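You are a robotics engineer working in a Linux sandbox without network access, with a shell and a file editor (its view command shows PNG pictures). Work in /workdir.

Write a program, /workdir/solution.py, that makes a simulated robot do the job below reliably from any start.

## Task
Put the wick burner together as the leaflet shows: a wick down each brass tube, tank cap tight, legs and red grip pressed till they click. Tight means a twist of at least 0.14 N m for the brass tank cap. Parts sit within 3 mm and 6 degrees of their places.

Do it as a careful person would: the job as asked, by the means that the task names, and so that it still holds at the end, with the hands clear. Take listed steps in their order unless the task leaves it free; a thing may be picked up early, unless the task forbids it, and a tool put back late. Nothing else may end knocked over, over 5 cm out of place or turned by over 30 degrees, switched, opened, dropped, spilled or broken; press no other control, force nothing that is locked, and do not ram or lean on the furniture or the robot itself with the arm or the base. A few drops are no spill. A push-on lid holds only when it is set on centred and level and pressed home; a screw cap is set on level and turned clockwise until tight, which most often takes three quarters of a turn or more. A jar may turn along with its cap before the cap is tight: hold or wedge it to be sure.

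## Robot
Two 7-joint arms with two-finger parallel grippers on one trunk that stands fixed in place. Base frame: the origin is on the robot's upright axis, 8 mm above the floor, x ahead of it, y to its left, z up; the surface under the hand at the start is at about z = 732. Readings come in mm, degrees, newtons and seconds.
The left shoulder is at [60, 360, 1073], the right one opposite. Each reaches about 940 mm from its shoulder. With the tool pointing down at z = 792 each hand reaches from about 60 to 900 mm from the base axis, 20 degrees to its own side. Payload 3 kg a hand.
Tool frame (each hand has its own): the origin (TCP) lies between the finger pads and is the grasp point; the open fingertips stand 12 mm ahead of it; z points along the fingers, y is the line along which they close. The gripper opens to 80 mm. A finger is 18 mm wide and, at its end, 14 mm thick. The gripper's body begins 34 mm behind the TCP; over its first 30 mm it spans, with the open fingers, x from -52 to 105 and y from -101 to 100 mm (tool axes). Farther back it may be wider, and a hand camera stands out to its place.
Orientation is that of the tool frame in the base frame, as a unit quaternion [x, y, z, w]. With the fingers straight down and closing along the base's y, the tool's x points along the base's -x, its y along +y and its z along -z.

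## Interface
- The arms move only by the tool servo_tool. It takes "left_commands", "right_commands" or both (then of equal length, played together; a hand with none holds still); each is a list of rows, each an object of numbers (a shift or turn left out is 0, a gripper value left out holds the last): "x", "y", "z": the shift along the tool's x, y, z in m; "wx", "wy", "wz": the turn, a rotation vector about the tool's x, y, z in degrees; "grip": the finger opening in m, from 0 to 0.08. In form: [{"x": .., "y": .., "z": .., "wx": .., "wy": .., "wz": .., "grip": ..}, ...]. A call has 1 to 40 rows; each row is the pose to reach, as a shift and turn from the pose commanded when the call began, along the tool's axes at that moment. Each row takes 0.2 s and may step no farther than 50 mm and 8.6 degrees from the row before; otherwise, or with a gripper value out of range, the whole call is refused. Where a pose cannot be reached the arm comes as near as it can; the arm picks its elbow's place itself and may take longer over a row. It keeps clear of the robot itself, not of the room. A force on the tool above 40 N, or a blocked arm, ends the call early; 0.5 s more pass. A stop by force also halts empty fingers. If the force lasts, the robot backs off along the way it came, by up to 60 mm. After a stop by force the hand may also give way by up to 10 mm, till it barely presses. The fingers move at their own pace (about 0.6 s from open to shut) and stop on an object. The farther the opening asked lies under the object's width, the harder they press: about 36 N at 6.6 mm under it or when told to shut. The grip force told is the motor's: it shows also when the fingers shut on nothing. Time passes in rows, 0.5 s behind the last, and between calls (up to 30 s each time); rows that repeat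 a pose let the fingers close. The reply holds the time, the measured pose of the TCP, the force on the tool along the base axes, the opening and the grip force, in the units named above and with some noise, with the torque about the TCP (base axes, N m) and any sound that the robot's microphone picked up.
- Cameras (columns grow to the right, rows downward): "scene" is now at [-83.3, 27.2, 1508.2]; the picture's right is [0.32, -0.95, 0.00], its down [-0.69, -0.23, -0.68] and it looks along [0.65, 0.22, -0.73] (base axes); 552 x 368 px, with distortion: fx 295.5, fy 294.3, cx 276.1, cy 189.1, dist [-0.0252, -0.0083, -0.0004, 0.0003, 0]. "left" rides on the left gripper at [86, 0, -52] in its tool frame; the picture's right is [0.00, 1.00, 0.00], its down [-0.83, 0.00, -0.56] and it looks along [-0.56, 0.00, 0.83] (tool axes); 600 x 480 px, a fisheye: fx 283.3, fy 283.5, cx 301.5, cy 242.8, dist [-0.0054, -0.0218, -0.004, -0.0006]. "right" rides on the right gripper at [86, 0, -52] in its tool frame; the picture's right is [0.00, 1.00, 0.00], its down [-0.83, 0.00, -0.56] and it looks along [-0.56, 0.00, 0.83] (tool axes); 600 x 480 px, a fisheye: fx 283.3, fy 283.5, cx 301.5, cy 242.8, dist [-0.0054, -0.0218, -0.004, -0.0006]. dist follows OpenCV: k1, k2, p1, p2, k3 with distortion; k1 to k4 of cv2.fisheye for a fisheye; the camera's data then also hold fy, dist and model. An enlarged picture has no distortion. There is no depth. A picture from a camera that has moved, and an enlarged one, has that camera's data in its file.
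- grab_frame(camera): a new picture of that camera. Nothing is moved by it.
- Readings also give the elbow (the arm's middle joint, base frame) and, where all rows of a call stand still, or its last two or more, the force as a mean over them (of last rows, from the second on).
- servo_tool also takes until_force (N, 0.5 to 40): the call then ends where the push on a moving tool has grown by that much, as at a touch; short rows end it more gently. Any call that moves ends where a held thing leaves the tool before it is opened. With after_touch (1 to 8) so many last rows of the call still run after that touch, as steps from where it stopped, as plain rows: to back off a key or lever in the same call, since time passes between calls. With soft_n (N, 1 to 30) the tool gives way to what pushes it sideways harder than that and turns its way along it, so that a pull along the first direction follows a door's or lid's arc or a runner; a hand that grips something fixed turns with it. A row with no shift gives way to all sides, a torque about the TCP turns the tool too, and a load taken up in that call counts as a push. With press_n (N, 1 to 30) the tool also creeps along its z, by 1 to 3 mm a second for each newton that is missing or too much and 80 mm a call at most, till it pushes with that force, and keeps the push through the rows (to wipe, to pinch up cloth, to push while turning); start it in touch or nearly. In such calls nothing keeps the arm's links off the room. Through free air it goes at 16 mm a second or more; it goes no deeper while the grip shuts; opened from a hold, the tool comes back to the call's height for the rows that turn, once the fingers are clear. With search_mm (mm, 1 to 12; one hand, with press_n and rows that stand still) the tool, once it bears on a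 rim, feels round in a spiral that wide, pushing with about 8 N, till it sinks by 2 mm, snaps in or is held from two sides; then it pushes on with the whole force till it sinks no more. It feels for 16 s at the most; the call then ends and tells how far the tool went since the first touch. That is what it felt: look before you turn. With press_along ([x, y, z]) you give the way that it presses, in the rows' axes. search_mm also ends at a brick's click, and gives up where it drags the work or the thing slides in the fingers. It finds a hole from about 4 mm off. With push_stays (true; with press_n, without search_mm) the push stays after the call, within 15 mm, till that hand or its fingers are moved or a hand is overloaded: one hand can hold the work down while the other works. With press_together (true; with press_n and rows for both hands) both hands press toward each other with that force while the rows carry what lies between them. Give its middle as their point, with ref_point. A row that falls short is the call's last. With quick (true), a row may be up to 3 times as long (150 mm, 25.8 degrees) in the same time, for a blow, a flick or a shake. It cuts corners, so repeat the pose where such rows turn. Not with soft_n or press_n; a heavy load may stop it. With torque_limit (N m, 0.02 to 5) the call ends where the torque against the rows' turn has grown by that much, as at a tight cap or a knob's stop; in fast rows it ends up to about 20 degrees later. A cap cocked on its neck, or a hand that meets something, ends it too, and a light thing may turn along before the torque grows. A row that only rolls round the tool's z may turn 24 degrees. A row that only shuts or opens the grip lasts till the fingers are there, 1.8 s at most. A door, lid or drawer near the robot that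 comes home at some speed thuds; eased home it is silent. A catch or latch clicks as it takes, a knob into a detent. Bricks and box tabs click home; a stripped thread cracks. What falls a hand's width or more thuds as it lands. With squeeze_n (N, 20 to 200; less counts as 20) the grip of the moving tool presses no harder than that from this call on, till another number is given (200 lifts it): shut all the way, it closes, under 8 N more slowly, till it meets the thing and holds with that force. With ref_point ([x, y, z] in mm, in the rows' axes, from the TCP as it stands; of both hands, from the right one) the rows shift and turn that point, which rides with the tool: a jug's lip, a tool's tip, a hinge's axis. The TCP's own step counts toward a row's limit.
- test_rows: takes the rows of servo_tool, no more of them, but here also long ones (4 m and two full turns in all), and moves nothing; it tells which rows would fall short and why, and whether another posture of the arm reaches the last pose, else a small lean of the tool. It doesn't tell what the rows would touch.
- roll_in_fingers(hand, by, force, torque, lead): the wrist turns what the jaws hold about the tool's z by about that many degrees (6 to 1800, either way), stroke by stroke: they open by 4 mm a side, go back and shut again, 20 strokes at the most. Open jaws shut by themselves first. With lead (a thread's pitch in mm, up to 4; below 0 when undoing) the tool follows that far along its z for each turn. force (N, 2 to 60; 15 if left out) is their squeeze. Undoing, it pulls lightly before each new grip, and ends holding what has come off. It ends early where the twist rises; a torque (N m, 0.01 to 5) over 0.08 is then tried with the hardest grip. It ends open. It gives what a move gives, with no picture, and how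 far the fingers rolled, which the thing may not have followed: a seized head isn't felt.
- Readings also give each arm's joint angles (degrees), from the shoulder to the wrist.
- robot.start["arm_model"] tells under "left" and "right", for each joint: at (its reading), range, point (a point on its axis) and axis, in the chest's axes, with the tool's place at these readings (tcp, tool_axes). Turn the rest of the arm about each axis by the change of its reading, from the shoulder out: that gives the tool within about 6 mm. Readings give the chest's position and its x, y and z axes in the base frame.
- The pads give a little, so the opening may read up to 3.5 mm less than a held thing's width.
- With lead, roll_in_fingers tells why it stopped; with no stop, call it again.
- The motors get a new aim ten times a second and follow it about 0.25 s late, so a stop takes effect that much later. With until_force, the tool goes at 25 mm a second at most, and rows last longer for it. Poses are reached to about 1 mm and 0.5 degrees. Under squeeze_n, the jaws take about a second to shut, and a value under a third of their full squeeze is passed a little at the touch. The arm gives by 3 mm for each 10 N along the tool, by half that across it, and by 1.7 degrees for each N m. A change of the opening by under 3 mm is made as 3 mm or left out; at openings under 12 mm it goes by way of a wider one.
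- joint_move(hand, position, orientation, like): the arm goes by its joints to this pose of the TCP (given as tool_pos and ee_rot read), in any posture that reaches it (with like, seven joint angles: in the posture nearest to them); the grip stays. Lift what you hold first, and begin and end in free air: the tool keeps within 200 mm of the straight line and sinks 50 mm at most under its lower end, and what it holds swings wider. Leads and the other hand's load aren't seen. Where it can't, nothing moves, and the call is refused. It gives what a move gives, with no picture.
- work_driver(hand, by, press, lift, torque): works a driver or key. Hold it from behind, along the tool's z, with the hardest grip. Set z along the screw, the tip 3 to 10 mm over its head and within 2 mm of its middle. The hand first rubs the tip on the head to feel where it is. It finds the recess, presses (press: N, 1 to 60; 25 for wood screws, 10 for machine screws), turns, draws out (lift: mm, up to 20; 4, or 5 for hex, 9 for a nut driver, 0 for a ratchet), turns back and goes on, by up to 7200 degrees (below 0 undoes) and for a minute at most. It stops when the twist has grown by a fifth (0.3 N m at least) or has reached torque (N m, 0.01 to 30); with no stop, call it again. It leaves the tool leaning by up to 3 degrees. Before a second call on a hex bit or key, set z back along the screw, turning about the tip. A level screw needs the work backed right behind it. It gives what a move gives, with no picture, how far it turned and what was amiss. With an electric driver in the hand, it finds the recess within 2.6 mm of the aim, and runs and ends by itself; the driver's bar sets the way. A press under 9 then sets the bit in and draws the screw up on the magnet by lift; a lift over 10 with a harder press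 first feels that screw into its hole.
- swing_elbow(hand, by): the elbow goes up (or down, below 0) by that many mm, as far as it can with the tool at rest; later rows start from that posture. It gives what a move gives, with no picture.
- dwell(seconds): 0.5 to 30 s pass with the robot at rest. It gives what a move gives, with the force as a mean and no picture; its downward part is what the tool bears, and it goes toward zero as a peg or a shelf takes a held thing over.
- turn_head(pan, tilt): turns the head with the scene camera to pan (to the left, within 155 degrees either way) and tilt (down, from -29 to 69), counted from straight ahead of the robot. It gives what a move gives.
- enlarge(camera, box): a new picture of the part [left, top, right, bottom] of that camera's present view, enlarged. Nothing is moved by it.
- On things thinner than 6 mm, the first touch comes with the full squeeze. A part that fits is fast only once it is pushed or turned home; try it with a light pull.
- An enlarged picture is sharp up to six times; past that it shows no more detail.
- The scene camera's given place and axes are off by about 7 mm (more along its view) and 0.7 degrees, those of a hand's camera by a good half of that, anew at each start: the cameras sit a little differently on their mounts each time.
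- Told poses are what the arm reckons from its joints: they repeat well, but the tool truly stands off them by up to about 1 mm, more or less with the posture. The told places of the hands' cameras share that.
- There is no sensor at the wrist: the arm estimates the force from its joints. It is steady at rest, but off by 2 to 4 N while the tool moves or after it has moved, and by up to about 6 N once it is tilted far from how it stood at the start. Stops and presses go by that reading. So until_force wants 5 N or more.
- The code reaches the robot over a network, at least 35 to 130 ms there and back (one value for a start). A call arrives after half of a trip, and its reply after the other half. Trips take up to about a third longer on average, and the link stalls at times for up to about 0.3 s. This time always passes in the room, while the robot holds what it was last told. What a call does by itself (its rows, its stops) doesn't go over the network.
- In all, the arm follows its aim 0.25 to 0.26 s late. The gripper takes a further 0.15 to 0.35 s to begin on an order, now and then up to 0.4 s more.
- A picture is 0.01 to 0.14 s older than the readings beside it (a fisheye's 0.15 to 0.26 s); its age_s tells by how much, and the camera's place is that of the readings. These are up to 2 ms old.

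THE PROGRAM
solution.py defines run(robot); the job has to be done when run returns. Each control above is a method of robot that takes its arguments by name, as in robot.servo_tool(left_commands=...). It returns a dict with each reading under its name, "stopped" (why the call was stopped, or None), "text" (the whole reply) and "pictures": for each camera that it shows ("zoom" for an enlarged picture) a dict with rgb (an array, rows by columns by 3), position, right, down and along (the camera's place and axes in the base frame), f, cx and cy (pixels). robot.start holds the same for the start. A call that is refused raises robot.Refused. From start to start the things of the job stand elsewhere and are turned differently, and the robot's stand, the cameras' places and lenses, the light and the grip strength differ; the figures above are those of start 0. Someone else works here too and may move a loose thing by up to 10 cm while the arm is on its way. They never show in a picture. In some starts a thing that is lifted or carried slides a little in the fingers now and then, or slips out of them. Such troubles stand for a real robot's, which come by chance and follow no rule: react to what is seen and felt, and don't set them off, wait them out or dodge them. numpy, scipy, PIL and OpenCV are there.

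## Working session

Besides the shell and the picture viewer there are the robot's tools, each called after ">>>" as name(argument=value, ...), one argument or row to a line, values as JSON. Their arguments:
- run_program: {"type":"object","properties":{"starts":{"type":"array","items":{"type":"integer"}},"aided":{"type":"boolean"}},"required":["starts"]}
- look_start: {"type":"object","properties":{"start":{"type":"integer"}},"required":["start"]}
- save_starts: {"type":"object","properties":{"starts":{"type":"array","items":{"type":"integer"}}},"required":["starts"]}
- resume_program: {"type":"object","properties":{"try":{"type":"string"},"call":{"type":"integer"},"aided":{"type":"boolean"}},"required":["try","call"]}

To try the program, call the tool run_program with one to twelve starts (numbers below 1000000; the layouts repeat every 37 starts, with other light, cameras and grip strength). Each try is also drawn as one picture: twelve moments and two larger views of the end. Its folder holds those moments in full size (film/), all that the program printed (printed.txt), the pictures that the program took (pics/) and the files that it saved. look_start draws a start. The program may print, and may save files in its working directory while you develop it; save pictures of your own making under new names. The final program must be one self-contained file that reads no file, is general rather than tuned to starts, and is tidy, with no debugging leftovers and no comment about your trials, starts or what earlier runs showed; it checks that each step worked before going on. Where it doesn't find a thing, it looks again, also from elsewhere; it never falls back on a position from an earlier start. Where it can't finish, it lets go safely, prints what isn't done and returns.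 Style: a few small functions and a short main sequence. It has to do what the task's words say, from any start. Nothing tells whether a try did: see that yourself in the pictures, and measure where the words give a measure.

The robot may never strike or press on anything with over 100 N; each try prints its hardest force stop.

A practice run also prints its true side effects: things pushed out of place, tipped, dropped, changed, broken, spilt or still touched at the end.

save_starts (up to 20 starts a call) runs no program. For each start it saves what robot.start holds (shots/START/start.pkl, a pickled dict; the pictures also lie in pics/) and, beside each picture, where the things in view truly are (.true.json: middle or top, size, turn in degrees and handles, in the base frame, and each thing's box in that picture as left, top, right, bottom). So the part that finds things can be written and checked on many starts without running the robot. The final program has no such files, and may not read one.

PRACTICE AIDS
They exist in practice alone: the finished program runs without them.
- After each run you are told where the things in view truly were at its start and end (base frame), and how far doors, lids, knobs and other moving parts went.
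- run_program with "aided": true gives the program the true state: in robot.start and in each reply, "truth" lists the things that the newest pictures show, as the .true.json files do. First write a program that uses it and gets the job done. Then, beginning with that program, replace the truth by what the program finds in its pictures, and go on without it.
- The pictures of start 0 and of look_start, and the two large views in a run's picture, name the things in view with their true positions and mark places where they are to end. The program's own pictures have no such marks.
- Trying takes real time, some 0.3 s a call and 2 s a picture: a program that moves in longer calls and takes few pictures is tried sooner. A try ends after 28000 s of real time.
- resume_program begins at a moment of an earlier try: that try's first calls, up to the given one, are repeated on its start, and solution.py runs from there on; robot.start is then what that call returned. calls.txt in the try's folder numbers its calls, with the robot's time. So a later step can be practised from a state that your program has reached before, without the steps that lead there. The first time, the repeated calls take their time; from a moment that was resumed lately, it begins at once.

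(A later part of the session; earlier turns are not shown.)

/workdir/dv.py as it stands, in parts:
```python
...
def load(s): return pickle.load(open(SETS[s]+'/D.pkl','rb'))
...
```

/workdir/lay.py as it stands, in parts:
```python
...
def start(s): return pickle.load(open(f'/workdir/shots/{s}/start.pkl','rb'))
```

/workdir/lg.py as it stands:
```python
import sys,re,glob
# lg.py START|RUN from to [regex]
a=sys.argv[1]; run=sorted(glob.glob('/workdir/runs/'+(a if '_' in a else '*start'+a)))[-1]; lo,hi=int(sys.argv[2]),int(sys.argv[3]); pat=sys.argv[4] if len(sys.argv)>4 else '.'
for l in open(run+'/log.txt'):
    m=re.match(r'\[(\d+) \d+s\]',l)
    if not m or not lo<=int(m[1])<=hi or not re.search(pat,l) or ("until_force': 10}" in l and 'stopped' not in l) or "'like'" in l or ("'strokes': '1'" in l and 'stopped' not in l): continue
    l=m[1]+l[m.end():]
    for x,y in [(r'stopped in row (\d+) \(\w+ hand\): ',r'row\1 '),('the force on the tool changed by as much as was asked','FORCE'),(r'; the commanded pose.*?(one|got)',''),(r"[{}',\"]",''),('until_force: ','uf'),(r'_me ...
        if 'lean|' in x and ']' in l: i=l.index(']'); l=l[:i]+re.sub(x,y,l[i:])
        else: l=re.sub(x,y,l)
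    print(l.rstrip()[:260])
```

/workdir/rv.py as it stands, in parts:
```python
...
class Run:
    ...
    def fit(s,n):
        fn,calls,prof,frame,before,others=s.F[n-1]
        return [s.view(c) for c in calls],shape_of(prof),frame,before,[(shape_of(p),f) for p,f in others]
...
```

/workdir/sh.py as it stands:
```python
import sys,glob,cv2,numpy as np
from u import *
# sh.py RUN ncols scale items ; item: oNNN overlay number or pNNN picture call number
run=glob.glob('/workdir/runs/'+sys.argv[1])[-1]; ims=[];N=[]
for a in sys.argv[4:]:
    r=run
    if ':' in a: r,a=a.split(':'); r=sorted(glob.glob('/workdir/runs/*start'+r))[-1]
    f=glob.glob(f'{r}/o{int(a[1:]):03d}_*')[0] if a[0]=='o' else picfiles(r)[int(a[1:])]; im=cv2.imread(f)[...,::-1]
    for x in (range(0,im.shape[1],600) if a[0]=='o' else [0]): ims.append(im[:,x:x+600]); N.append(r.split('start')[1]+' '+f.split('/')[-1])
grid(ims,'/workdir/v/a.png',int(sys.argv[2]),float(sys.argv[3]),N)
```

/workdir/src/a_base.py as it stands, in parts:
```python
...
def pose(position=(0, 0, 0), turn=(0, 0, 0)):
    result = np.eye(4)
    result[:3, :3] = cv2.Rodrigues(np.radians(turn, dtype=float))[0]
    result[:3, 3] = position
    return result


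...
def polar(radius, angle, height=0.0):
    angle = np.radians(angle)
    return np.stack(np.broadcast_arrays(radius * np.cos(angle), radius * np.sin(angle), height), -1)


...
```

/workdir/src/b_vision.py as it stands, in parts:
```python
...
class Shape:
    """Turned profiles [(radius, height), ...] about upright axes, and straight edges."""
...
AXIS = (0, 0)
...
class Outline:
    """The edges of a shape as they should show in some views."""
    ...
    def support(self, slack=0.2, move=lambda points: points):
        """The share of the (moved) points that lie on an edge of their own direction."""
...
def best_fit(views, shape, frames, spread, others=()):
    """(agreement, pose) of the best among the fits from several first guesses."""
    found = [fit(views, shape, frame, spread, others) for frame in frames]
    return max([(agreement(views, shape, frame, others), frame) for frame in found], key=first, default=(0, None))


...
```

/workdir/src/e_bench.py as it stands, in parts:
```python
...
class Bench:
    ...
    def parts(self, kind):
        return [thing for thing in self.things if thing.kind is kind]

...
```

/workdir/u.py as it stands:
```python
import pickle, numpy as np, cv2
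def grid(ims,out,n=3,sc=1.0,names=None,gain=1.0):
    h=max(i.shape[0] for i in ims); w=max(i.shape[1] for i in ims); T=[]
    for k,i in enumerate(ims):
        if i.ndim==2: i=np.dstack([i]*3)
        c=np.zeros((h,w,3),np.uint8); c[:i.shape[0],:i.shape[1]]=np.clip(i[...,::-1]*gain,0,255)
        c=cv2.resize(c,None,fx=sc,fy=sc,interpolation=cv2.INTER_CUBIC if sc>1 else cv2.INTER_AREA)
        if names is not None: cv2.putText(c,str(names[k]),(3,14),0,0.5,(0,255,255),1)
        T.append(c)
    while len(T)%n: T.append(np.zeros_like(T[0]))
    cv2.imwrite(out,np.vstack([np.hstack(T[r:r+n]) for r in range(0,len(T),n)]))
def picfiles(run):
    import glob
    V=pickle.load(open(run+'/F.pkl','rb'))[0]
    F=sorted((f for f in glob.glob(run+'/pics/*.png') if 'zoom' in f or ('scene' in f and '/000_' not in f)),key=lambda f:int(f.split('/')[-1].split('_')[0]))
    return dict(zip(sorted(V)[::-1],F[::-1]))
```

View /workdir/v/a.png

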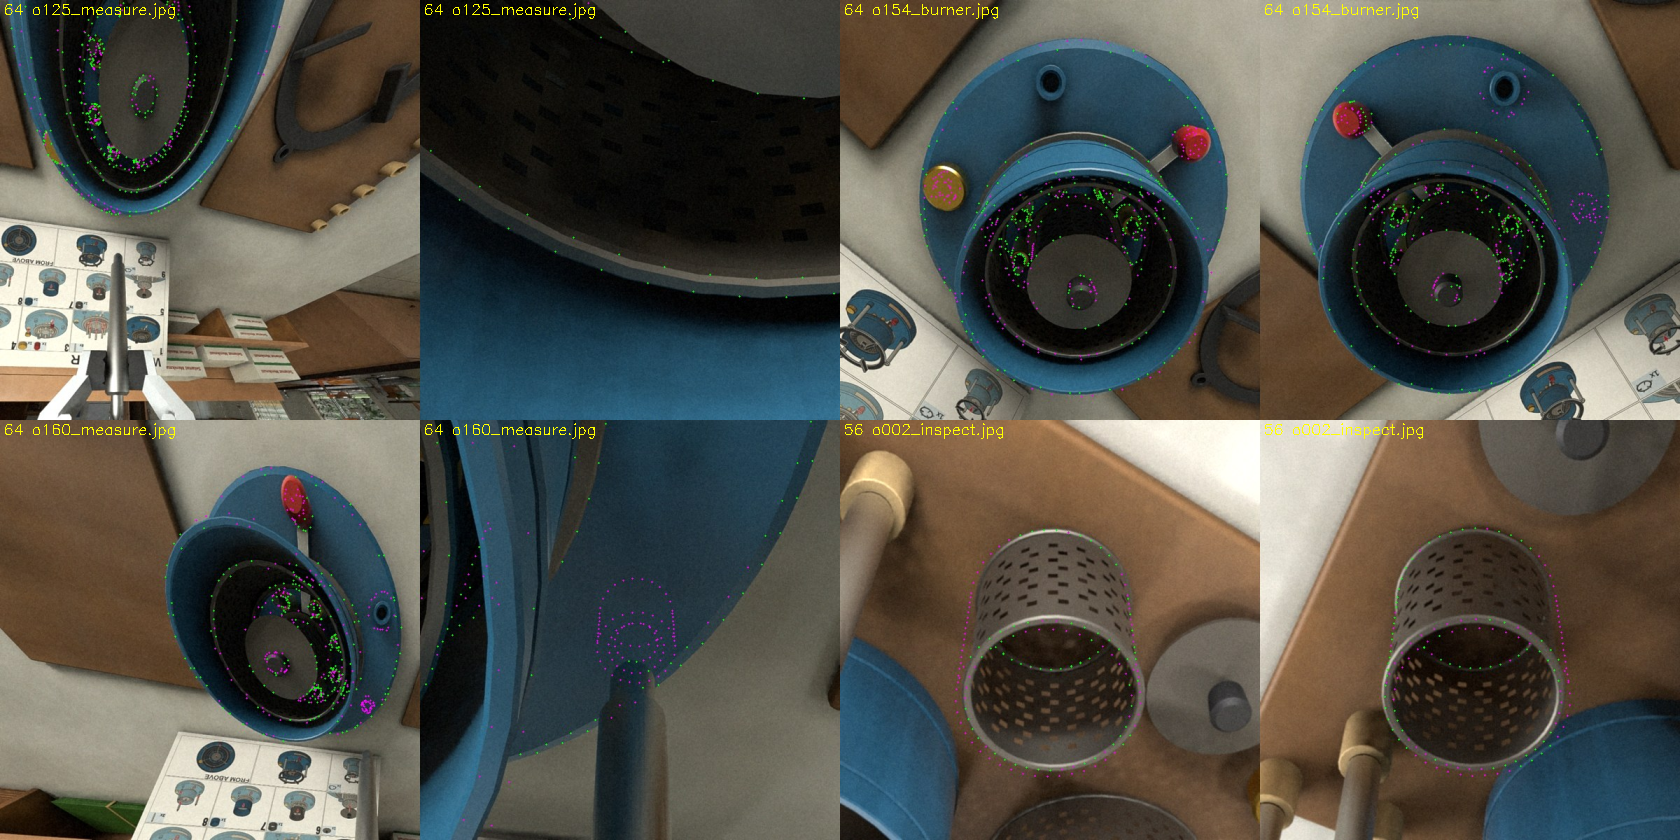

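```bash
cd /workdir
cat > t9.py <<'E'
from rv import *
def collect(rad,tag,names,per=1):
    D=[]
    for name in names:
        r=Run(name); k=0
        for n,f in enumerate(r.F,1):
            if tag in f[0] and len(f[2])<6 and abs(Shape(*f[2]).radius-rad)<.3 and k<per:
                views,shape,frame,before,others=r.fit(n); k+=1
                D+=[(v,frame,others) for v in views[-1:]]
    return D
def tune(D,make,p,steps):
    p=np.array(p,float)
    def score(p): 
        sh=make(*p); return np.mean([best_fit([v],sh,[f],[.5,.5,.25,0,0,0],o)[0] for v,f,o in D])
    best=score(p); print('start %.3f'%best)
    for rnd in range(2):
        for i,s in enumerate(steps):
            for sg in (-1,1):
                moved=False
                while s:
                    q=p.copy(); q[i]+=sg*s/(1+rnd); sc=score(q)
                    if sc<=best+.002: break
                    p,best,moved=q,sc,True
                if moved: break
        print(p.round(2).tolist(),'%.3f'%best,flush=True)
N=['019_start%d'%s for s in (74,49,55,61,64,68,56)]
D=collect(29.5,'inspect',N)+collect(29.5,'confirm',N[:3])
tune(D,lambda a,b,w,h,z:Shape((AXIS,[(a,z),(b,z),(w,z+2.5),(w,h-2.5),(b,h),(a,h),(a,z+.1)])),[26.7,29,28.4,63,0.5],[.3,.3,.3,.7,.7])
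E
time python3 t9.py; cat t6.py
```

```text
start 0.752
[26.7, 29.6, 28.4, 62.3, 0.5] 0.841
[26.7, 29.6, 28.4, 61.95, 0.5] 0.845
from dv import *
from lay import start
exec(open('src/c_arm.py').read()+open('src/d_plan.py').read())
OUT=[]
def log(*a): OUT.append(a)
R={**pickle.load(open('R1.pkl','rb')),**pickle.load(open('R2.pkl','rb'))}
class Rob: pass
SHORT=['wick','grip','cap','small','spreader','large','jacket','leg','ring']
for s in eval(sys.argv[1]):
    r=Rob(); r.start=start(s); arms=[Arm(r,n) for n in('left','right')]
    T=things(s); t=[t for t in T if 'burner tank' in t['name']][0]; z=t['foot_top_z'][0]; burner=Thing(TANK,pose([*t['centre'][:2],z],(0,0,t['yaw'])))
    parts=[];holders=[]
    for k,n in zip(LEAFLET,SHORT):
        if (s,n) in R: F=[f@spin(30*(n=='ring')) for f in R[s,n]]
        else: F=[pose([*t['centre'][:2],t['foot_top_z'][0]],(0,0,t['yaw']+30)) for t in T if n in t['name'] and 'burner tank' not in t['name']]
        if n=='cap' and s not in(12,14,24): F=[pose([*apply(f,16*UP)[:2],z+10]) for f in F]
        parts+=[Thing(k.shape,f,k) for f in F]
        if k.holder: holders+=[Thing(k.holder,f) for f in F]
    t0=time.time(); out=[]
    for k in LEAFLET[1:3]:
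        seats=[Seat(burner,p,k.entry,k.drop) for p in k.places]; n=0; o=[]
        while seats and n<20:
            n+=1; P=[p for p in parts if p.kind is k]
            if not P: break
            stops=[Seat(h,0*UP,18) for h in holders if h.shape is k.holder and all(norm(h.frame[:3,3]-p.frame[:3,3])>5 for p in P)]
            if k.name in('red grip','tank cap'): stops=[Seat(burner,polar(100,a,47),0) for a in range(0,360,60)]
            rel=Relief(z,np.zeros((0,3)),[burner]+parts+holders)
            try: m=plan(rel,arms,P,seats,stops,rel.layers[...,0].max()+25+k.hold[2]+8)
            except Failed as e: o.append('FAIL %s %s'%(P[0].frame[:3,3]-[0,0,z],P[0].frame[:3,2])); break
            a=OUT[-1]; o.append('%s%d%s:%s'%(a[4][0],a[5][0],'*'*bool(a[6]),'+'.join('%.0f'%float(x) for x in a[3][4:].split('+'))))
            m.part.frame=m.seat.frame
            if m.seat in seats: seats.remove(m.seat); parts.remove(m.part); burner.shape=burner.shape.joined(k.shape,m.seat.position)
        out.append(k.name.split()[0][:5]+' '+' '.join(o))
    print(s,' | '.join(out),'%.0fs'%(time.time()-t0),flush=True)
real	0m14.495s
user	0m14.401s
sys	0m0.256s
```

```bash
cd /workdir && sed -i '/^D=collect(29.5/,$d' t9.py && cp t9.py t9a.py && cat >> t9a.py <<'E'
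OK=['019_start%d'%s for s in (74,49,55,68,64)]
D=collect(57.3,'measure',OK)+collect(57.3,'confirm',OK)
tune(D,lambda a,b,w,h,z:Shape((AXIS,[(a,z),(b,z),(w,z+2.5),(w,h-2.5),(b,h),(a,h),(a,z+.1)])),[54.5,57.3,56.2,63,0.5],[.3,.3,.3,.7,.7])
D=collect(7,'hold',OK[:4],2)+collect(7,'confirm',OK[:4],2)
tune(D,lambda a,b,z1,r,z2,z3,p,z4,z5:Shape((AXIS,[(0, 0), (a, 0), (b, 3), (b, z1), (r, z1), (r, z2), (r-1.4, z3), (p, z3), (p, z4), (1.2, z5), (0, z5)])),[3.5,4.7,17,7,126.5,128.5,3.4,135,139],[.4,.3,1,.2,1,1,.3,1,1])
E
time python3 t9a.py; python3 sh.py 019_start68 4 0.7 o148 o151 o140 o144 o153
```

```text
start 0.845
[54.5, 57.3, 56.2, 63.0, 1.2] 0.871
[54.5, 57.3, 56.2, 63.0, 1.2] 0.871
start 0.649
[3.5, 4.7, 19.0, 7.0, 125.5, 127.5, 3.1, 135.0, 139.0] 0.683
[3.5, 4.7, 19.0, 7.0, 126.0, 127.5, 3.1, 135.0, 139.5] 0.713
real	1m13.014s
user	1m12.594s
sys	0m0.472s
```

View /workdir/v/a.png

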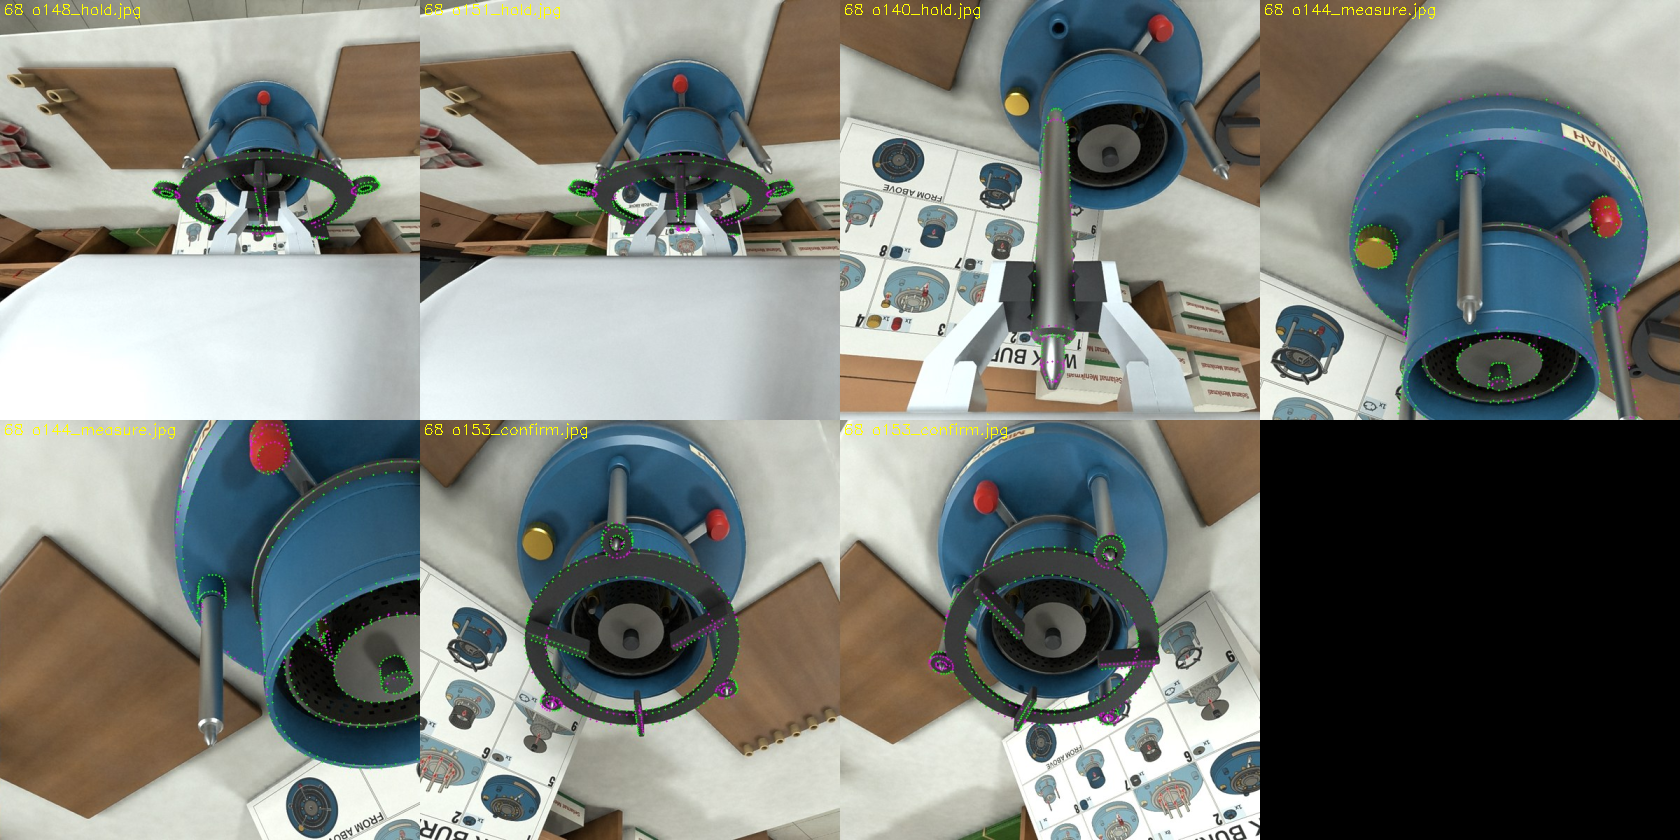

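```bash
cd /workdir && for r in 019_start68 019_start74 019_start49 019_start55 018_start46 018_start51; do echo $r; n=$(grep -m1 'plan pan ring' runs/$r/log.txt | sed -E 's/^\[([0-9]+).*/\1/'); python3 lg.py $r $n 999 'plan|hold|squeeze_n.: 200|height|CONF' | sed -E 's/ t[0-9]+ squeeze_n: 200 \[[^]]*\]//; s/(op [0-9. ]+)\[.*/\1/; s/r111 (\[[^]]*\]) \[[^]]*\]/\1/' | tr '\n' '|'; echo; done;  awk -F'[][ ]' '$2>=660 && $2<=682' runs/019_start68/log.txt | grep "until_force" | sed -E 's/.*F (\[[^]]*\]).*/\1/' | tr '\n' ' '
python3 - <<'E'
import pickle,numpy as np
np.set_printoptions(suppress=True,precision=2)
for s in (61,43,64,56):
    fl,b,T=pickle.load(open(f'/workdir/runs/019_start{s}/B.pkl','rb'))
    for n,f in T:
        if n=='red grip':
            m=f[:3,3]+12*f[:3,2]; d=np.linalg.norm(b[:,:2]-m[:2],axis=1); print(s,fl.round(1),m,f[:3,2],'nearest board',b[d.argmin()]-m)
E
```

```text
019_start68
650 CONFIRM leg [0.76 -1.44 -0.66] 0.3 [0.6 0.6]|650 plan pan ring cost 2.4 hop 1.6+0.8 right (0 8)|663 r F [3.7 -2.1 -3.8] op 6.1 19.2 |668 o148_hold [0.63] lean 10.2 d [-4.4 2.0 -8.9] rot [-1.2 10.3 2.6]|672 o151_hold [0.64] lean 3.7 d [-0.9 -2.0 -3.4] rot [-0.1 3.5 -2.7]|674 height [0.43 0.12 -0.96]|684 CONFIRM pan ring [-0.54 -0.99 -0.24] 0.4 [0.6 0.6]|
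019_start74
612 CONFIRM leg [-1.65 -0.14 -2.81] 0.2 [0.6 0.5]|612 plan pan ring cost 1.6 hop 0.7+0.9 left (0 8)|622 l F [1.0 1.5 0.2] op 5.9 27.9 |626 o148_hold [0.58] lean 0.2 d [0.5 0.4 0.2] rot [0.1 0.0 0.1]|630 o151_hold [0.60] lean 0.1 d [0.5 0.4 -0.1] rot [-0.1 0. 0.0]|632 height [-0.02 -0.32 -2.22]|639 CONFIRM pan ring [-1.09 -0.89 -1.72] 0.3 [0.5 0.6]|
019_start49
644 CONFIRM leg [1.37 0.18 -1.01] 0.0 [0.7 0.7]|644 plan pan ring cost 2.5 hop 2.0+0.6 right (0 8)|659 r F [-0.6 -3.7 3.5] op 5.9 44.9 |664 o151_hold [0.71] lean 0.4 d [0.0 -0.0 0.1] rot [-0.0 -0.2 -0.1]|668 o154_hold [0.72] lean 0.2 d [-0.1 0.0 -0.0] rot [0.1 -0.0 0.0]|670 height [-0.22 0.12 -1.21]|680 CONFIRM pan ring [0.18 0.65 -1.44] 0.2 [0.6 0.6]|
019_start55
657 CONFIRM leg [-0.01 -0.73 -0.39] 0.2 [0.6 0.7]|657 plan pan ring cost 1.4 hop 1.1+0.3 right (0 8)|671 r F [-0.2 -2.9 1.4] op 5.8 40.7 |675 o147_hold [0.66] lean 0.4 d [0.2 0.3 0.1] rot [-0.0 -0.1 0.0]|679 o150_hold [0.66] lean 0.1 d [0.1 0.0 0.0] rot [-0.0 -0.0 -0.0]|681 height [0.19 0.46 -1.14]|690 CONFIRM pan ring [-0.55 0.37 -0.42] 0.2 [0.6 0.6]|
018_start46
532 CONFIRM leg [0.96 -1.06 -0.69] 0.2 [0.6 0.6]|532 plan pan ring cost 1.4 hop 1.0+0.4 right (0 8)|543 r F [0.2 0.8 -0.4] op 5.9 |549 o147_hold [0.69] lean 3.1 d [-0.3 -0.6 -2.7] rot [-0.2 3.2 -0.3]|553 o150_hold [0.68] lean 0.2 d [0.3 0.2 0.] rot [-0.1 0.2 0.0]|555 height [-0. 0.14 -1.54]|562 CONFIRM pan ring [-0.14 -0.28 -1.73] 0.3 [0.6 0.6]|
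018_start51
522 CONFIRM leg [-0.14 0.66 -1.49] 0.1 [0.7 0.7]|522 plan pan ring cost 2.1 hop 1.5+0.6 right (0 8)|531 r F [0.2 1.9 2.5] op 5.9 |535 o147_hold [0.72] lean 0.6 d [-0.7 0.3 -0.1] rot [0.2 -0.4 0.2]|539 o150_hold [0.68] lean 0.2 d [0.1 0.0 -0.0] rot [-0.0 -0.0 -0.0]|541 height [0.27 0.46 -2.21]|550 CONFIRM pan ring [-0.1 -0.45 -0.62] 0.3 [0.6 0.5]|
[4.1, -1.6, -3.8] [2.0, -0.8, -9.2] [2.5, -1.3, -6.9] [3.1, -1.0, -5.6] 61 733.4 [ 494.2  -425.02  744.47] [ 0.42  0.91 -0.02] nearest board [ -5.25 -21.14  -1.07]
43 736.5 [ 486.31 -489.77  747.32] [-0.98  0.17  0.06] nearest board [17.51 -1.71 -0.85]
64 744.8 [ 627.28 -329.24  755.05] [-0.97 -0.25  0.06] nearest board [ 24.45 -11.3   -0.22]
56 743.1 [ 608.3  -263.73  755.05] [-0.93 -0.36  0.02] nearest board [19.1   4.21 -1.97]
```

```bash
cd /workdir
cat > t10.py <<'E'
from rv import *
import collections
R=collections.defaultdict(list); G=collections.defaultdict(list); rng=np.random.default_rng(0)
for s in (74,64,56,49):
    r=Run('019_start%d'%s)
    for n,f in enumerate(r.F,1):
        if 'measure' not in f[0] or n<50 or n>153: continue
        views,shape,frame,before,others=r.fit(n)
        for v in {id(v):v for v in views[-2:]}.values():
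            o=Outline([v],shape,frame,others); k=len(o.parts[0][1])
            R[round(shape.radius)].append((round(o.support(.6)*o.total/max(k,1),2),k,s,n))
        if shape.radius<120:
            g=fit(views[-1:],shape,pose(polar(rng.uniform(12,25),rng.uniform(0,360)))@frame,[2,2,1.5,0,0,1],others)
            o=Outline(views[-1:],shape,g,others); G[round(shape.radius)].append(round(o.support(.6)*o.total/max(len(o.parts[0][1]),1),2))
for k in R: print(k,len(R[k]),[tuple(map(float,x[:1]))+x[1:] for x in sorted(R[k])[:3]],'ghost',np.round(sorted(G[k])[-4:],2).tolist())
E
python3 t10.py | sed -E 's/([0-9]\.[0-9][0-9])[0-9]+/\1/g'
```

```text
122 226 [(0.43, 240, 74, 118), (0.45, 240, 64, 117), (0.47, 240, 49, 121)] ghost []
8 24 [(0.88, 102, 49, 56), (0.88, 104, 74, 62), (0.9, 104, 56, 65)] ghost [0.59, 0.61, 0.64, 0.93]
10 12 [(0.8, 103, 56, 73), (0.82, 100, 64, 70), (0.84, 102, 56, 72)] ghost [0.36, 0.48, 0.57, 0.84]
16 12 [(0.7, 68, 49, 82), (0.75, 88, 64, 78), (0.85, 88, 74, 78)] ghost [0.18, 0.21, 0.33, 0.99]
30 9 [(0.79, 134, 64, 90), (0.8, 168, 64, 90), (0.82, 134, 74, 91)] ghost [0.4, 0.4, 0.77, 0.81]
31 9 [(0.76, 122, 64, 98), (0.89, 124, 74, 99), (0.9, 127, 49, 102)] ghost [0.17, 0.18, 0.18, 0.19]
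57 9 [(0.7, 216, 49, 110), (0.73, 220, 64, 106), (0.81, 219, 74, 107)] ghost [0.35, 0.36, 0.4, 0.41]
68 9 [(0.75, 237, 64, 114), (0.77, 240, 64, 114), (0.79, 240, 64, 113)] ghost [0.53, 0.68, 0.71, 0.91]
11 24 [(0.76, 169, 74, 123), (0.79, 171, 74, 123), (0.8, 172, 74, 122)] ghost [0.84, 0.86, 0.87, 0.87]
111 6 [(0.68, 240, 74, 147), (0.76, 240, 49, 150), (0.78, 240, 74, 147)] ghost [0.18, 0.5, 0.78, 0.8]
7 9 [(0.79, 110, 64, 129), (0.79, 113, 64, 150), (0.8, 112, 64, 129)] ghost [0.46, 0.6, 0.64, 0.83]
```

```bash
cd /workdir && ls && cat mk.sh && wc -l src/* && cat src/a_base.py src/b_vision.py
```

```text
M.pkl
M2.pkl
M3.pkl
R1.pkl
R2.pkl
__pycache__
cs.pkl
dv.py
ed.py
g1.py
g10.py
g2.py
g3.py
g4.py
g5.py
g6.py
g7.py
g8.py
g9.py
geo.py
lay.py
lg.py
mk.sh
mont.py
o1.txt
o2.txt
pics
runs
rv.py
sh.py
shots
show.py
solution.py
src
start0
t1.py
t10.py
t2.py
t3.py
t4.py
t5.py
t6.py
t7.py
t8.py
t9.py
t9a.py
u.py
v
x0.py
x1.py
#!/bin/bash
# mk.sh [final]
cd /workdir
if [ "$1" = final ]; then cat src/[a-f]_*.py | grep -vE '^\s*(log|show|checkpoint)\(' > solution.py; else cat src/[a-f]_*.py src/z_dev.py > solution.py; fi
python3 -m py_compile solution.py && wc -l solution.py
   91 src/a_base.py
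  278 src/b_vision.py
  116 src/c_arm.py
   46 src/collect.py
  168 src/d_plan.py
  172 src/e_bench.py
  233 src/f_job.py
   55 src/z_dev.py
 1159 total
"""Assembles the wick burner with two arms, guided by the hand cameras.

Lengths are in mm and angles in degrees; a pose is a 4 x 4 matrix.
"""
import itertools
from contextlib import suppress
from dataclasses import dataclass
from operator import itemgetter

import cv2
import numpy as np
from numpy.linalg import inv, norm
from scipy.spatial.transform import Rotation

UP = np.array([0.0, 0.0, 1.0])
CAMERA = np.array([86.0, 0.0, -52.0])
first = itemgetter(0)


class Failed(Exception):
    """A step did not work out."""


class OutOfReach(Failed):
    """An arm could not follow."""


# ---------------------------------------------------------------- geometry

def pose(position=(0, 0, 0), turn=(0, 0, 0)):
    result = np.eye(4)
    result[:3, :3] = cv2.Rodrigues(np.radians(turn, dtype=float))[0]
    result[:3, 3] = position
    return result


def spin(angle):
    return pose(turn=(0, 0, angle))


def raised(frame, height):
    return pose(height * UP) @ frame


def turn_of(frame):
    return Rotation.from_matrix(frame[:3, :3]).as_rotvec(degrees=True)


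def apply(frame, points):
    return np.asarray(points) @ frame[:3, :3].T + frame[:3, 3]


def polar(radius, angle, height=0.0):
    angle = np.radians(angle)
    return np.stack(np.broadcast_arrays(radius * np.cos(angle), radius * np.sin(angle), height), -1)


def bearing(vector):
    return np.degrees(np.arctan2(vector[1], vector[0]))


def unit(vectors):
    return vectors / (norm(vectors, axis=-1, keepdims=True) + 1e-9)


def lean(frame):
    return np.degrees(np.arccos(np.clip(frame[2, 2], -1, 1)))


def swung(frame, axis, position):
    """The frame at a new position, with its z swung onto the axis the shortest way."""
    normal = np.cross(frame[:3, 2], axis)
    angle = np.degrees(np.arctan2(norm(normal), frame[:3, 2] @ axis))
    return pose(position, angle * unit(normal)) @ pose(turn=turn_of(frame))


def between(start, end, share):
    change = inv(start) @ end
    return start @ pose(share * change[:3, 3], share * turn_of(change))


def hand_pose(position, heading, tilt):
    """Fingers down, the camera facing along the heading; a tilt above 0 lifts the camera."""
    return pose(position, (0, 0, heading)) @ pose(turn=(0, 180 + tilt, 0))


def camera_pose(picture):
    axes = np.transpose([picture["right"], picture["down"], picture["along"]])
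    return pose(picture["position"], turn_of(axes))


# ------------------------------------------------------------------ shapes

class Shape:
    """Turned profiles [(radius, height), ...] about upright axes, and straight edges."""

    def __init__(self, *profiles, lines=()):
        self.profiles = profiles
        self.bands = np.array([[*at[:2], *a, *b] for at, profile in profiles
                               for a, b in zip(profile, profile[1:])]).reshape(-1, 6)
        edges = [circle_edge(at, *corner) for at, profile in profiles for corner in sharp_corners(profile) if corner[0]]
        self.edges = np.vstack(edges + [line_edge(*ends) for ends in lines])
        self.radius = norm(self.edges[:, :2], axis=1).max()
        self.height = self.edges[:, 2].max()
        self.middle, self.size = UP * self.height / 2, np.hypot(self.radius, self.height / 2)

    def joined(self, other, position=0 * UP):
        moved = [(position[:2] + at[:2], np.add(profile, [0, position[2]])) for at, profile in other.profiles]
        return Shape(*self.profiles, *moved)

    def skin(self, count):
        """Points spread evenly over the surface."""
        x, y, r0, z0, r1, z1 = self.bands.T
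        area = np.cumsum((r0 + r1) * np.hypot(r1 - r0, z1 - z0))
        share, band = np.modf(np.interp((np.arange(count) + 0.5) / count, np.r_[0, area] / area[-1], range(len(area) + 1)))
        x, y, r0, z0, r1, z1 = self.bands[band.astype(int)].T
        return polar(r0 + share * (r1 - r0), 137.5 * np.arange(count), z0 + share * (z1 - z0)) + np.c_[x, y, 0 * x]

    def flanks(self, eye):
        """The lines along which the sight from the eye grazes the outer walls."""
        for x, y, r0, z0, r1, z1 in self.bands[self.bands[:, 5] - self.bands[:, 3] > 3]:
            sight = eye - [x, y, 0]
            cosine = (r0 + (r1 - r0) * (eye[2] - z0) / (z1 - z0)) / norm(sight[:2])
            for side in (-1, 1) if abs(cosine) < 0.8 else ():
                angle = bearing(sight) + side * np.degrees(np.arccos(cosine))
                yield line_edge(polar(r0, angle, z0) + [x, y, 0], polar(r1, angle, z1) + [x, y, 0])

    def hides(self, frame, points, eye):
        points = apply(inv(frame), points)[:, None, None]
        ray = unit(apply(inv(frame), eye) - points) + 1e-9
        r0, z0, r1, z1 = self.bands.T[2:, :, None]
        offset = points[..., :2] - self.bands[:, None, :2]
        nearest = -(offset * ray[..., :2]).sum(-1) / (ray[..., :2] ** 2).sum(-1)
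        runs = np.concatenate(np.broadcast_arrays(-1e9, 0.6, nearest, 1e9), -1)
        share = np.clip((points[..., 2] + runs * ray[..., 2] - z0) / (z1 - z0 + 1e-6), 0, 1)
        runs = (z0 + share * (z1 - z0) - points[..., 2]) / ray[..., 2]
        outside = (norm(offset + runs[..., None] * ray[..., :2], axis=-1) - r0 - share * (r1 - r0)) * (runs > 0.5)
        return ((outside.max(-1) > 0.05) & (outside.min(-1) < -0.05)).any(-1)

    def outline(self, frame, eye):
        """Points and directions of the edges that show from the eye."""
        edges = np.vstack([self.edges, *self.flanks(apply(inv(frame), eye))])
        points = apply(frame, edges[:, :3])
        shown = ~self.hides(frame, points, eye)
        return points[shown], edges[shown, 3:] @ frame[:3, :3].T


def sharp_corners(profile):
    runs = unit(np.diff(profile, axis=0))
    return np.array(profile)[np.r_[True, (runs[1:] * runs[:-1]).sum(1) < 0.9, True]]


def circle_edge(at, radius, height):
    angles = np.linspace(0, 360, int(8 * np.sqrt(radius)), endpoint=False)
    return np.hstack([polar(radius, angles, height) + [*at[:2], 0], polar(1, angles + 90)])


def line_edge(start, end):
    points = np.linspace(start, end, int(2 * np.sqrt(norm(np.subtract(end, start)))) + 2)[1:-1]
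    return np.hstack([points, np.tile(unit(np.subtract(end, start)), (len(points), 1))])


def tube(inner, outer, height):
    return AXIS, [(inner, 0), (outer, 0), (outer, height), (inner, height), (inner, 0.1)]


def pad_edges(opening):
    """The edges of the finger pads that face the hand's camera."""
    edges = [[(8.8, 9.45, -5), (8.8, 9.45, 6)], [(8.8, 14.3, -5), (8.8, 14.3, 6)], [(6, 0, 11.56), (6, 9, 11.56)],
             [(8.8, 0, -5.75), (8.8, 8, -5.75)], [(-8.8, 0, -5.75), (-8.8, 8, -5.75)], [(-8.8, 0, -5.75), (-8.8, 0, 0.7)],
             [(-8.8, 0, -5.75), (-2.3, 0, -5.75)], [(8.8, 0, -5.75), (2.3, 0, -5.75)]]
    return Shape(lines=[(np.array(ends) + [0, opening / 2, 0]) * [1, side, 1] for ends in edges for side in (-1, 1)])


def hand_boxes(opening):
    """Corners (low, high) of boxes round the fingers, the body, the wrist and, last two, the camera."""
    fingers = [[(-9, 0, -6), (9, 14.5, 12)], [(-10, 5, -11), (10, 17, -6)],
               [(-10, 5, -17), (10, 21, -11)], [(-11, 9, -35), (11, 27, -17)]]
    fingers = np.array(fingers) + [0, opening / 2, 0]
    body = [[(-23, -103, -115), (23, 103, -34)], [(-53, -17, -84), (-23, 17, -36)], [(-46, -46, -260), (46, 46, -105)],
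            [(20, -14, -100), (75, 14, -65)], [(72, -14, -86), (106, 14, -44)]]
    return np.sort(np.vstack([fingers, fingers * [1, -1, 1], body]), axis=1)


def box_points(boxes, spacing):
    points = []
    for low, high in boxes:
        lattice = np.array(list(itertools.product(*[np.linspace(a, b, int((b - a) / spacing) + 2) for a, b in zip(low, high)])))
        points.append(lattice[((lattice == low) | (lattice == high)).any(1)])
    return np.vstack(points)


AXIS = (0, 0)
TUBES = polar(43, 22.5 + 45 * np.arange(8), 48)
SOCKETS = polar(101, np.array([90, 210, 330]), 49)
NECK, LEVER_PIN = polar(101, 30, 48), polar(101, 270, 54)
TANK = Shape(
    (AXIS, [(122, 0), (122, 42), (117.5, 47), (0, 47)]),
    (AXIS, [(35.5, 78.5), (34.2, 80), (25.5, 80), (25.5, 84), (22, 88), (0, 88)]),
    (AXIS, [(73.2, 79.2), (63.8, 80), (63.8, 85), (61, 85), (61, 80), (53.1, 80), (53.1, 85), (50.2, 85), (50.2, 76)]),
    (NECK, [(11.5, 47), (11.5, 60), (8.5, 60), (0, 60)]),
    (LEVER_PIN, [(3.5, 53.5), (3.5, 63.5), (2.2, 65.5), (0, 65.5)]),
    *[(at, [(7, 47), (7, 80), (5.7, 80), (4.2, 77.5)]) for at in TUBES],
    *[(at, [(9.3, 47), (9.3, 65.5), (6.6, 65.5), (5.2, 62.5)]) for at in SOCKETS])
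TANK_RIM = Shape((AXIS, [(122, 0), (122, 42), (117.5, 47), (90, 47)]))
WICK = Shape((AXIS, [(0, 0), (2.9, 0), (3.75, 2.5), (3.75, 47.5), (2.9, 50), (0, 50)]))
WICK_HOLDER = Shape((AXIS, [(8, 0), (8, 18), (5.2, 18), (4, 16)]))
LEG = Shape((AXIS, [(0, 0), (3.5, 0), (4.7, 3), (4.7, 17), (7, 17), (7, 126.5), (5.6, 128.5), (3.4, 128.5), (3.4, 135), (1.2, 139), (0, 139)]))
LEG_HOLDER = Shape((AXIS, [(10.5, -8), (10.5, 20), (7, 20)]))
GRIP = Shape((AXIS, [(0, 12), (4, 0), (10, 0), (10, 12), (10.3, 12.1), (10.3, 19), (7, 24), (0, 24)]))
CAP = Shape((AXIS, [(0, 0), (15.5, 0), (15.6, 14.5), (14, 16), (0, 16)]))
SPREADER = Shape((AXIS, [(0, 0), (22, 0), (25.5, 8), (31, 8), (31, 9.5), (6.6, 11.5), (8, 25), (6, 27), (0, 27)]))
SMALL_SLEEVE = Shape(tube(26.7, 29.5, 64))
LARGE_SLEEVE = Shape(tube(54.5, 57.3, 64))
JACKET = Shape(tube(65.5, 68.5, 88))
PAN_RING = Shape(
    tube(76, 93.6, 6), *[(polar(101, angle), tube(4.7, 10.5, 6)[1]) for angle in (60, 180, 300)],
    lines=[apply(spin(angle), [(40, y, 24), (90, y, 24)]) for angle in (0, 120, 240) for y in (-2.5, 2.5)])


# ------------------------------------------------------------------ vision

DIRECTIONS = 12


def edge_distances(rgb):
    """For each edge direction, every pixel's distance from the nearest edge running that way."""
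    image = cv2.GaussianBlur(np.sqrt(rgb.astype(np.float32) + 6), (0, 0), 1.1)
    slope = 200 * (cv2.Sobel(image, -1, 1, 0) + 1j * cv2.Sobel(image, -1, 0, 1))
    slope = np.sqrt((slope ** 2).sum(2))
    grain = np.median(abs(slope))
    edges = cv2.Canny(slope.real.astype(np.int16), slope.imag.astype(np.int16), 2.5 * grain, 4 * grain, L2gradient=True) > 0
    across = np.angle(slope) * DIRECTIONS / np.pi
    masks = [edges & (abs((across - k) % DIRECTIONS - DIRECTIONS / 2) < 1.3) for k in range(DIRECTIONS)]
    return np.stack([cv2.distanceTransform(np.uint8(~mask), cv2.DIST_L2, 3) for mask in masks])


class View:
    """A picture without distortion, its camera's pose, and the hand that shows in it."""

    def __init__(self, picture, camera, tool=None, opening=80):
        self.rgb, self.f, self.eye = picture["rgb"], picture["f"], camera[:3, 3]
        self.matrix = np.array([[self.f, 0, picture["cx"]], [0, self.f, picture["cy"]], [0, 0, 1]]) @ inv(camera)[:3]
        self.size = np.array(self.rgb.shape[1::-1])
        self.tool, self.opening = tool, opening
        self.distances = edge_distances(self.rgb)

    def align(self, shape, frame):
        """Shifts the camera so that the shape shows just where the frame says."""
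        self.matrix = self.matrix @ fit([self], shape, frame, [1.5, 1.5, 0.5, 0, 0, 0.3]) @ inv(frame)

    def project(self, points):
        image = apply(self.matrix, points)
        return image[..., :2] / np.maximum(image[..., 2:], 1)

    def pixels(self, points):
        pixels = np.clip(self.project(points) + 0.5, 0, self.size - 1).astype(np.int32)
        return pixels[..., 1], pixels[..., 0]

    def coloured(self, colour):
        """Pixels whose red / green, blue / green and brightness, relative to the table's, lie in a range."""
        image = cv2.blur(self.rgb.astype(np.float32), (3, 3)) + 3
        red, green, blue = np.moveaxis(image / np.percentile(image, 85, axis=(0, 1)), 2, 0)
        tint = np.dstack([red / green, blue / green, green])
        return ((tint > colour[0]) & (tint < colour[1])).all(2)

    def shows(self, points, others):
        pixels = self.project(points)
        shown = ((pixels > 2) & (pixels < self.size - 3)).all(1)
        if self.tool is not None:
            eye = apply(inv(self.tool), self.eye)
            runs = (hand_boxes(self.opening)[:-2, None] - eye) / (apply(inv(self.tool), points) - eye + 1e-9)[:, None]
            enter, leave = runs.min(2).max(-1), runs.max(2).min(-1)
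            shown &= ~((enter < leave) & (enter > 0) & (enter < 1)).any(0)
        for shape, frame in others:
            shown[shown] = ~shape.hides(frame, points[shown], self.eye)
        return shown


class Outline:
    """The edges of a shape as they should show in some views."""

    def __init__(self, views, shape, frame, others=(), count=240):
        self.parts, self.total = [], 0
        for view in views:
            points, along = shape.outline(frame, view.eye)
            shown = np.flatnonzero(view.shows(points, others))
            self.total += np.clip(len(shown), min(len(points) / 2, count), count)
            shown = np.random.default_rng(0).permutation(shown)[:count]
            points, along = points[shown], along[shown]
            angles = bearing((view.project(points + 0.1 * along) - view.project(points)).T)
            directions = np.rint(angles * DIRECTIONS / 180).astype(int) % DIRECTIONS
            self.parts.append((view, points, directions, view.f / apply(view.matrix, points)[:, 2]))

    def support(self, slack=0.2, move=lambda points: points):
        """The share of the (moved) points that lie on an edge of their own direction."""
        total = 0
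        for view, points, directions, scale in self.parts:
            distance = np.minimum(view.distances[(directions, *view.pixels(move(points)))], 1e3)
            total += (1 / (1 + (distance / (1 + slack * scale)) ** 2)).sum(-1)
        return total / self.total


def agreement(views, shape, frame, others=()):
    return Outline(views, shape, frame, others).support()


def fit(views, shape, frame, spread, others=(), about=None):
    """The pose near the frame that agrees best with the pictures; spread is the doubt along x, y, z and about them."""
    random, spread = np.random.default_rng(0), np.array(spread, float)
    about = pose(apply(frame, shape.middle)) if about is None else about
    mean, scatter = np.zeros(6), np.eye(6)
    for step in range(14):
        pivot = about @ pose(*np.split(mean * spread, 2))
        found = pivot @ inv(about) @ frame
        if step % 3 == 0:
            outline, origin, centre = Outline(views, shape, found, others), mean, pivot[:3, 3]
        trials = mean + random.standard_normal((1200 if step < 2 else 250, 6)) @ scatter.T
        shift, turn = np.split(((trials - origin) * spread).reshape(-1, 2, 3) @ about[:3, :3].T, 2, axis=1)
        merit = outline.support(max(0.15, 0.25 * spread[:3].max() * 0.7 ** step),
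                                lambda points: points + shift + np.cross(np.radians(turn), points - centre))
        best = trials[np.argsort(0.003 * (trials ** 2).sum(1) - merit)[:24]]
        mean = best[:1 + step].mean(0)
        scatter = np.linalg.cholesky((best - mean).T @ (best - mean) / 20 + 0.03 * scatter @ scatter.T)
    return found


def best_fit(views, shape, frames, spread, others=()):
    """(agreement, pose) of the best among the fits from several first guesses."""
    found = [fit(views, shape, frame, spread, others) for frame in frames]
    return max([(agreement(views, shape, frame, others), frame) for frame in found], key=first, default=(0, None))


def refit(views, shape, frame, narrow, wide, others, about=None):
    """The fit within the narrow spread, unless the one within the wide spread is clearly better."""
    near, far = (fit(views, shape, frame, spread, others, about) for spread in (narrow, wide))
    near_score, far_score = (Outline(views, shape, found, others).support(0.6) for found in (near, far))
    return far if far_score > max(0.55, near_score + 0.08) else near


def candidates(views, shape, colour, rests, centre, reach, count):
    """Poses within reach of the centre where the shape may be, best first."""
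    masks = [view.coloured(colour) for view in views]
    skin = shape.skin(20)
    step = np.clip(shape.radius / 8, 2, 4)
    tile = np.mgrid[-40:40:step, -40:40:step, 0:1].reshape(3, -1).T
    tiles = [offset for offset in np.mgrid[-640:641:80, -640:641:80, 0:1].reshape(3, -1).T if norm(offset) < reach + 30]
    found = []
    for offset in tiles:
        for rest in rests:
            frame = pose(offset + [*centre[:2], 0]) @ rest
            tinted = np.mean([mask[view.pixels(apply(frame, skin) + tile[:, None])] for view, mask in zip(views, masks)], (0, 2))
            shifts = tile[tinted > 0.4]
            if len(shifts):
                merit = Outline(views, shape, frame, count=80).support(step / 4, lambda points: points + shifts[:, None])
                merit += 0.4 * np.minimum(tinted[tinted > 0.4], 0.8)
                found += [(merit[k], pose(shifts[k]) @ frame) for k in np.argsort(-merit)[:3 * count]]
            elif tinted.max() < 0.15:
                break
    chosen = []
    for _, frame in sorted(found, key=first, reverse=True):
        ends = [0 * UP, shape.height * UP]
        if len(chosen) == count:
            break
        if all(abs(apply(frame, ends) - apply(other, ends)).max() > 8 for other in chosen):
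            chosen.append(frame)
    return chosen
```

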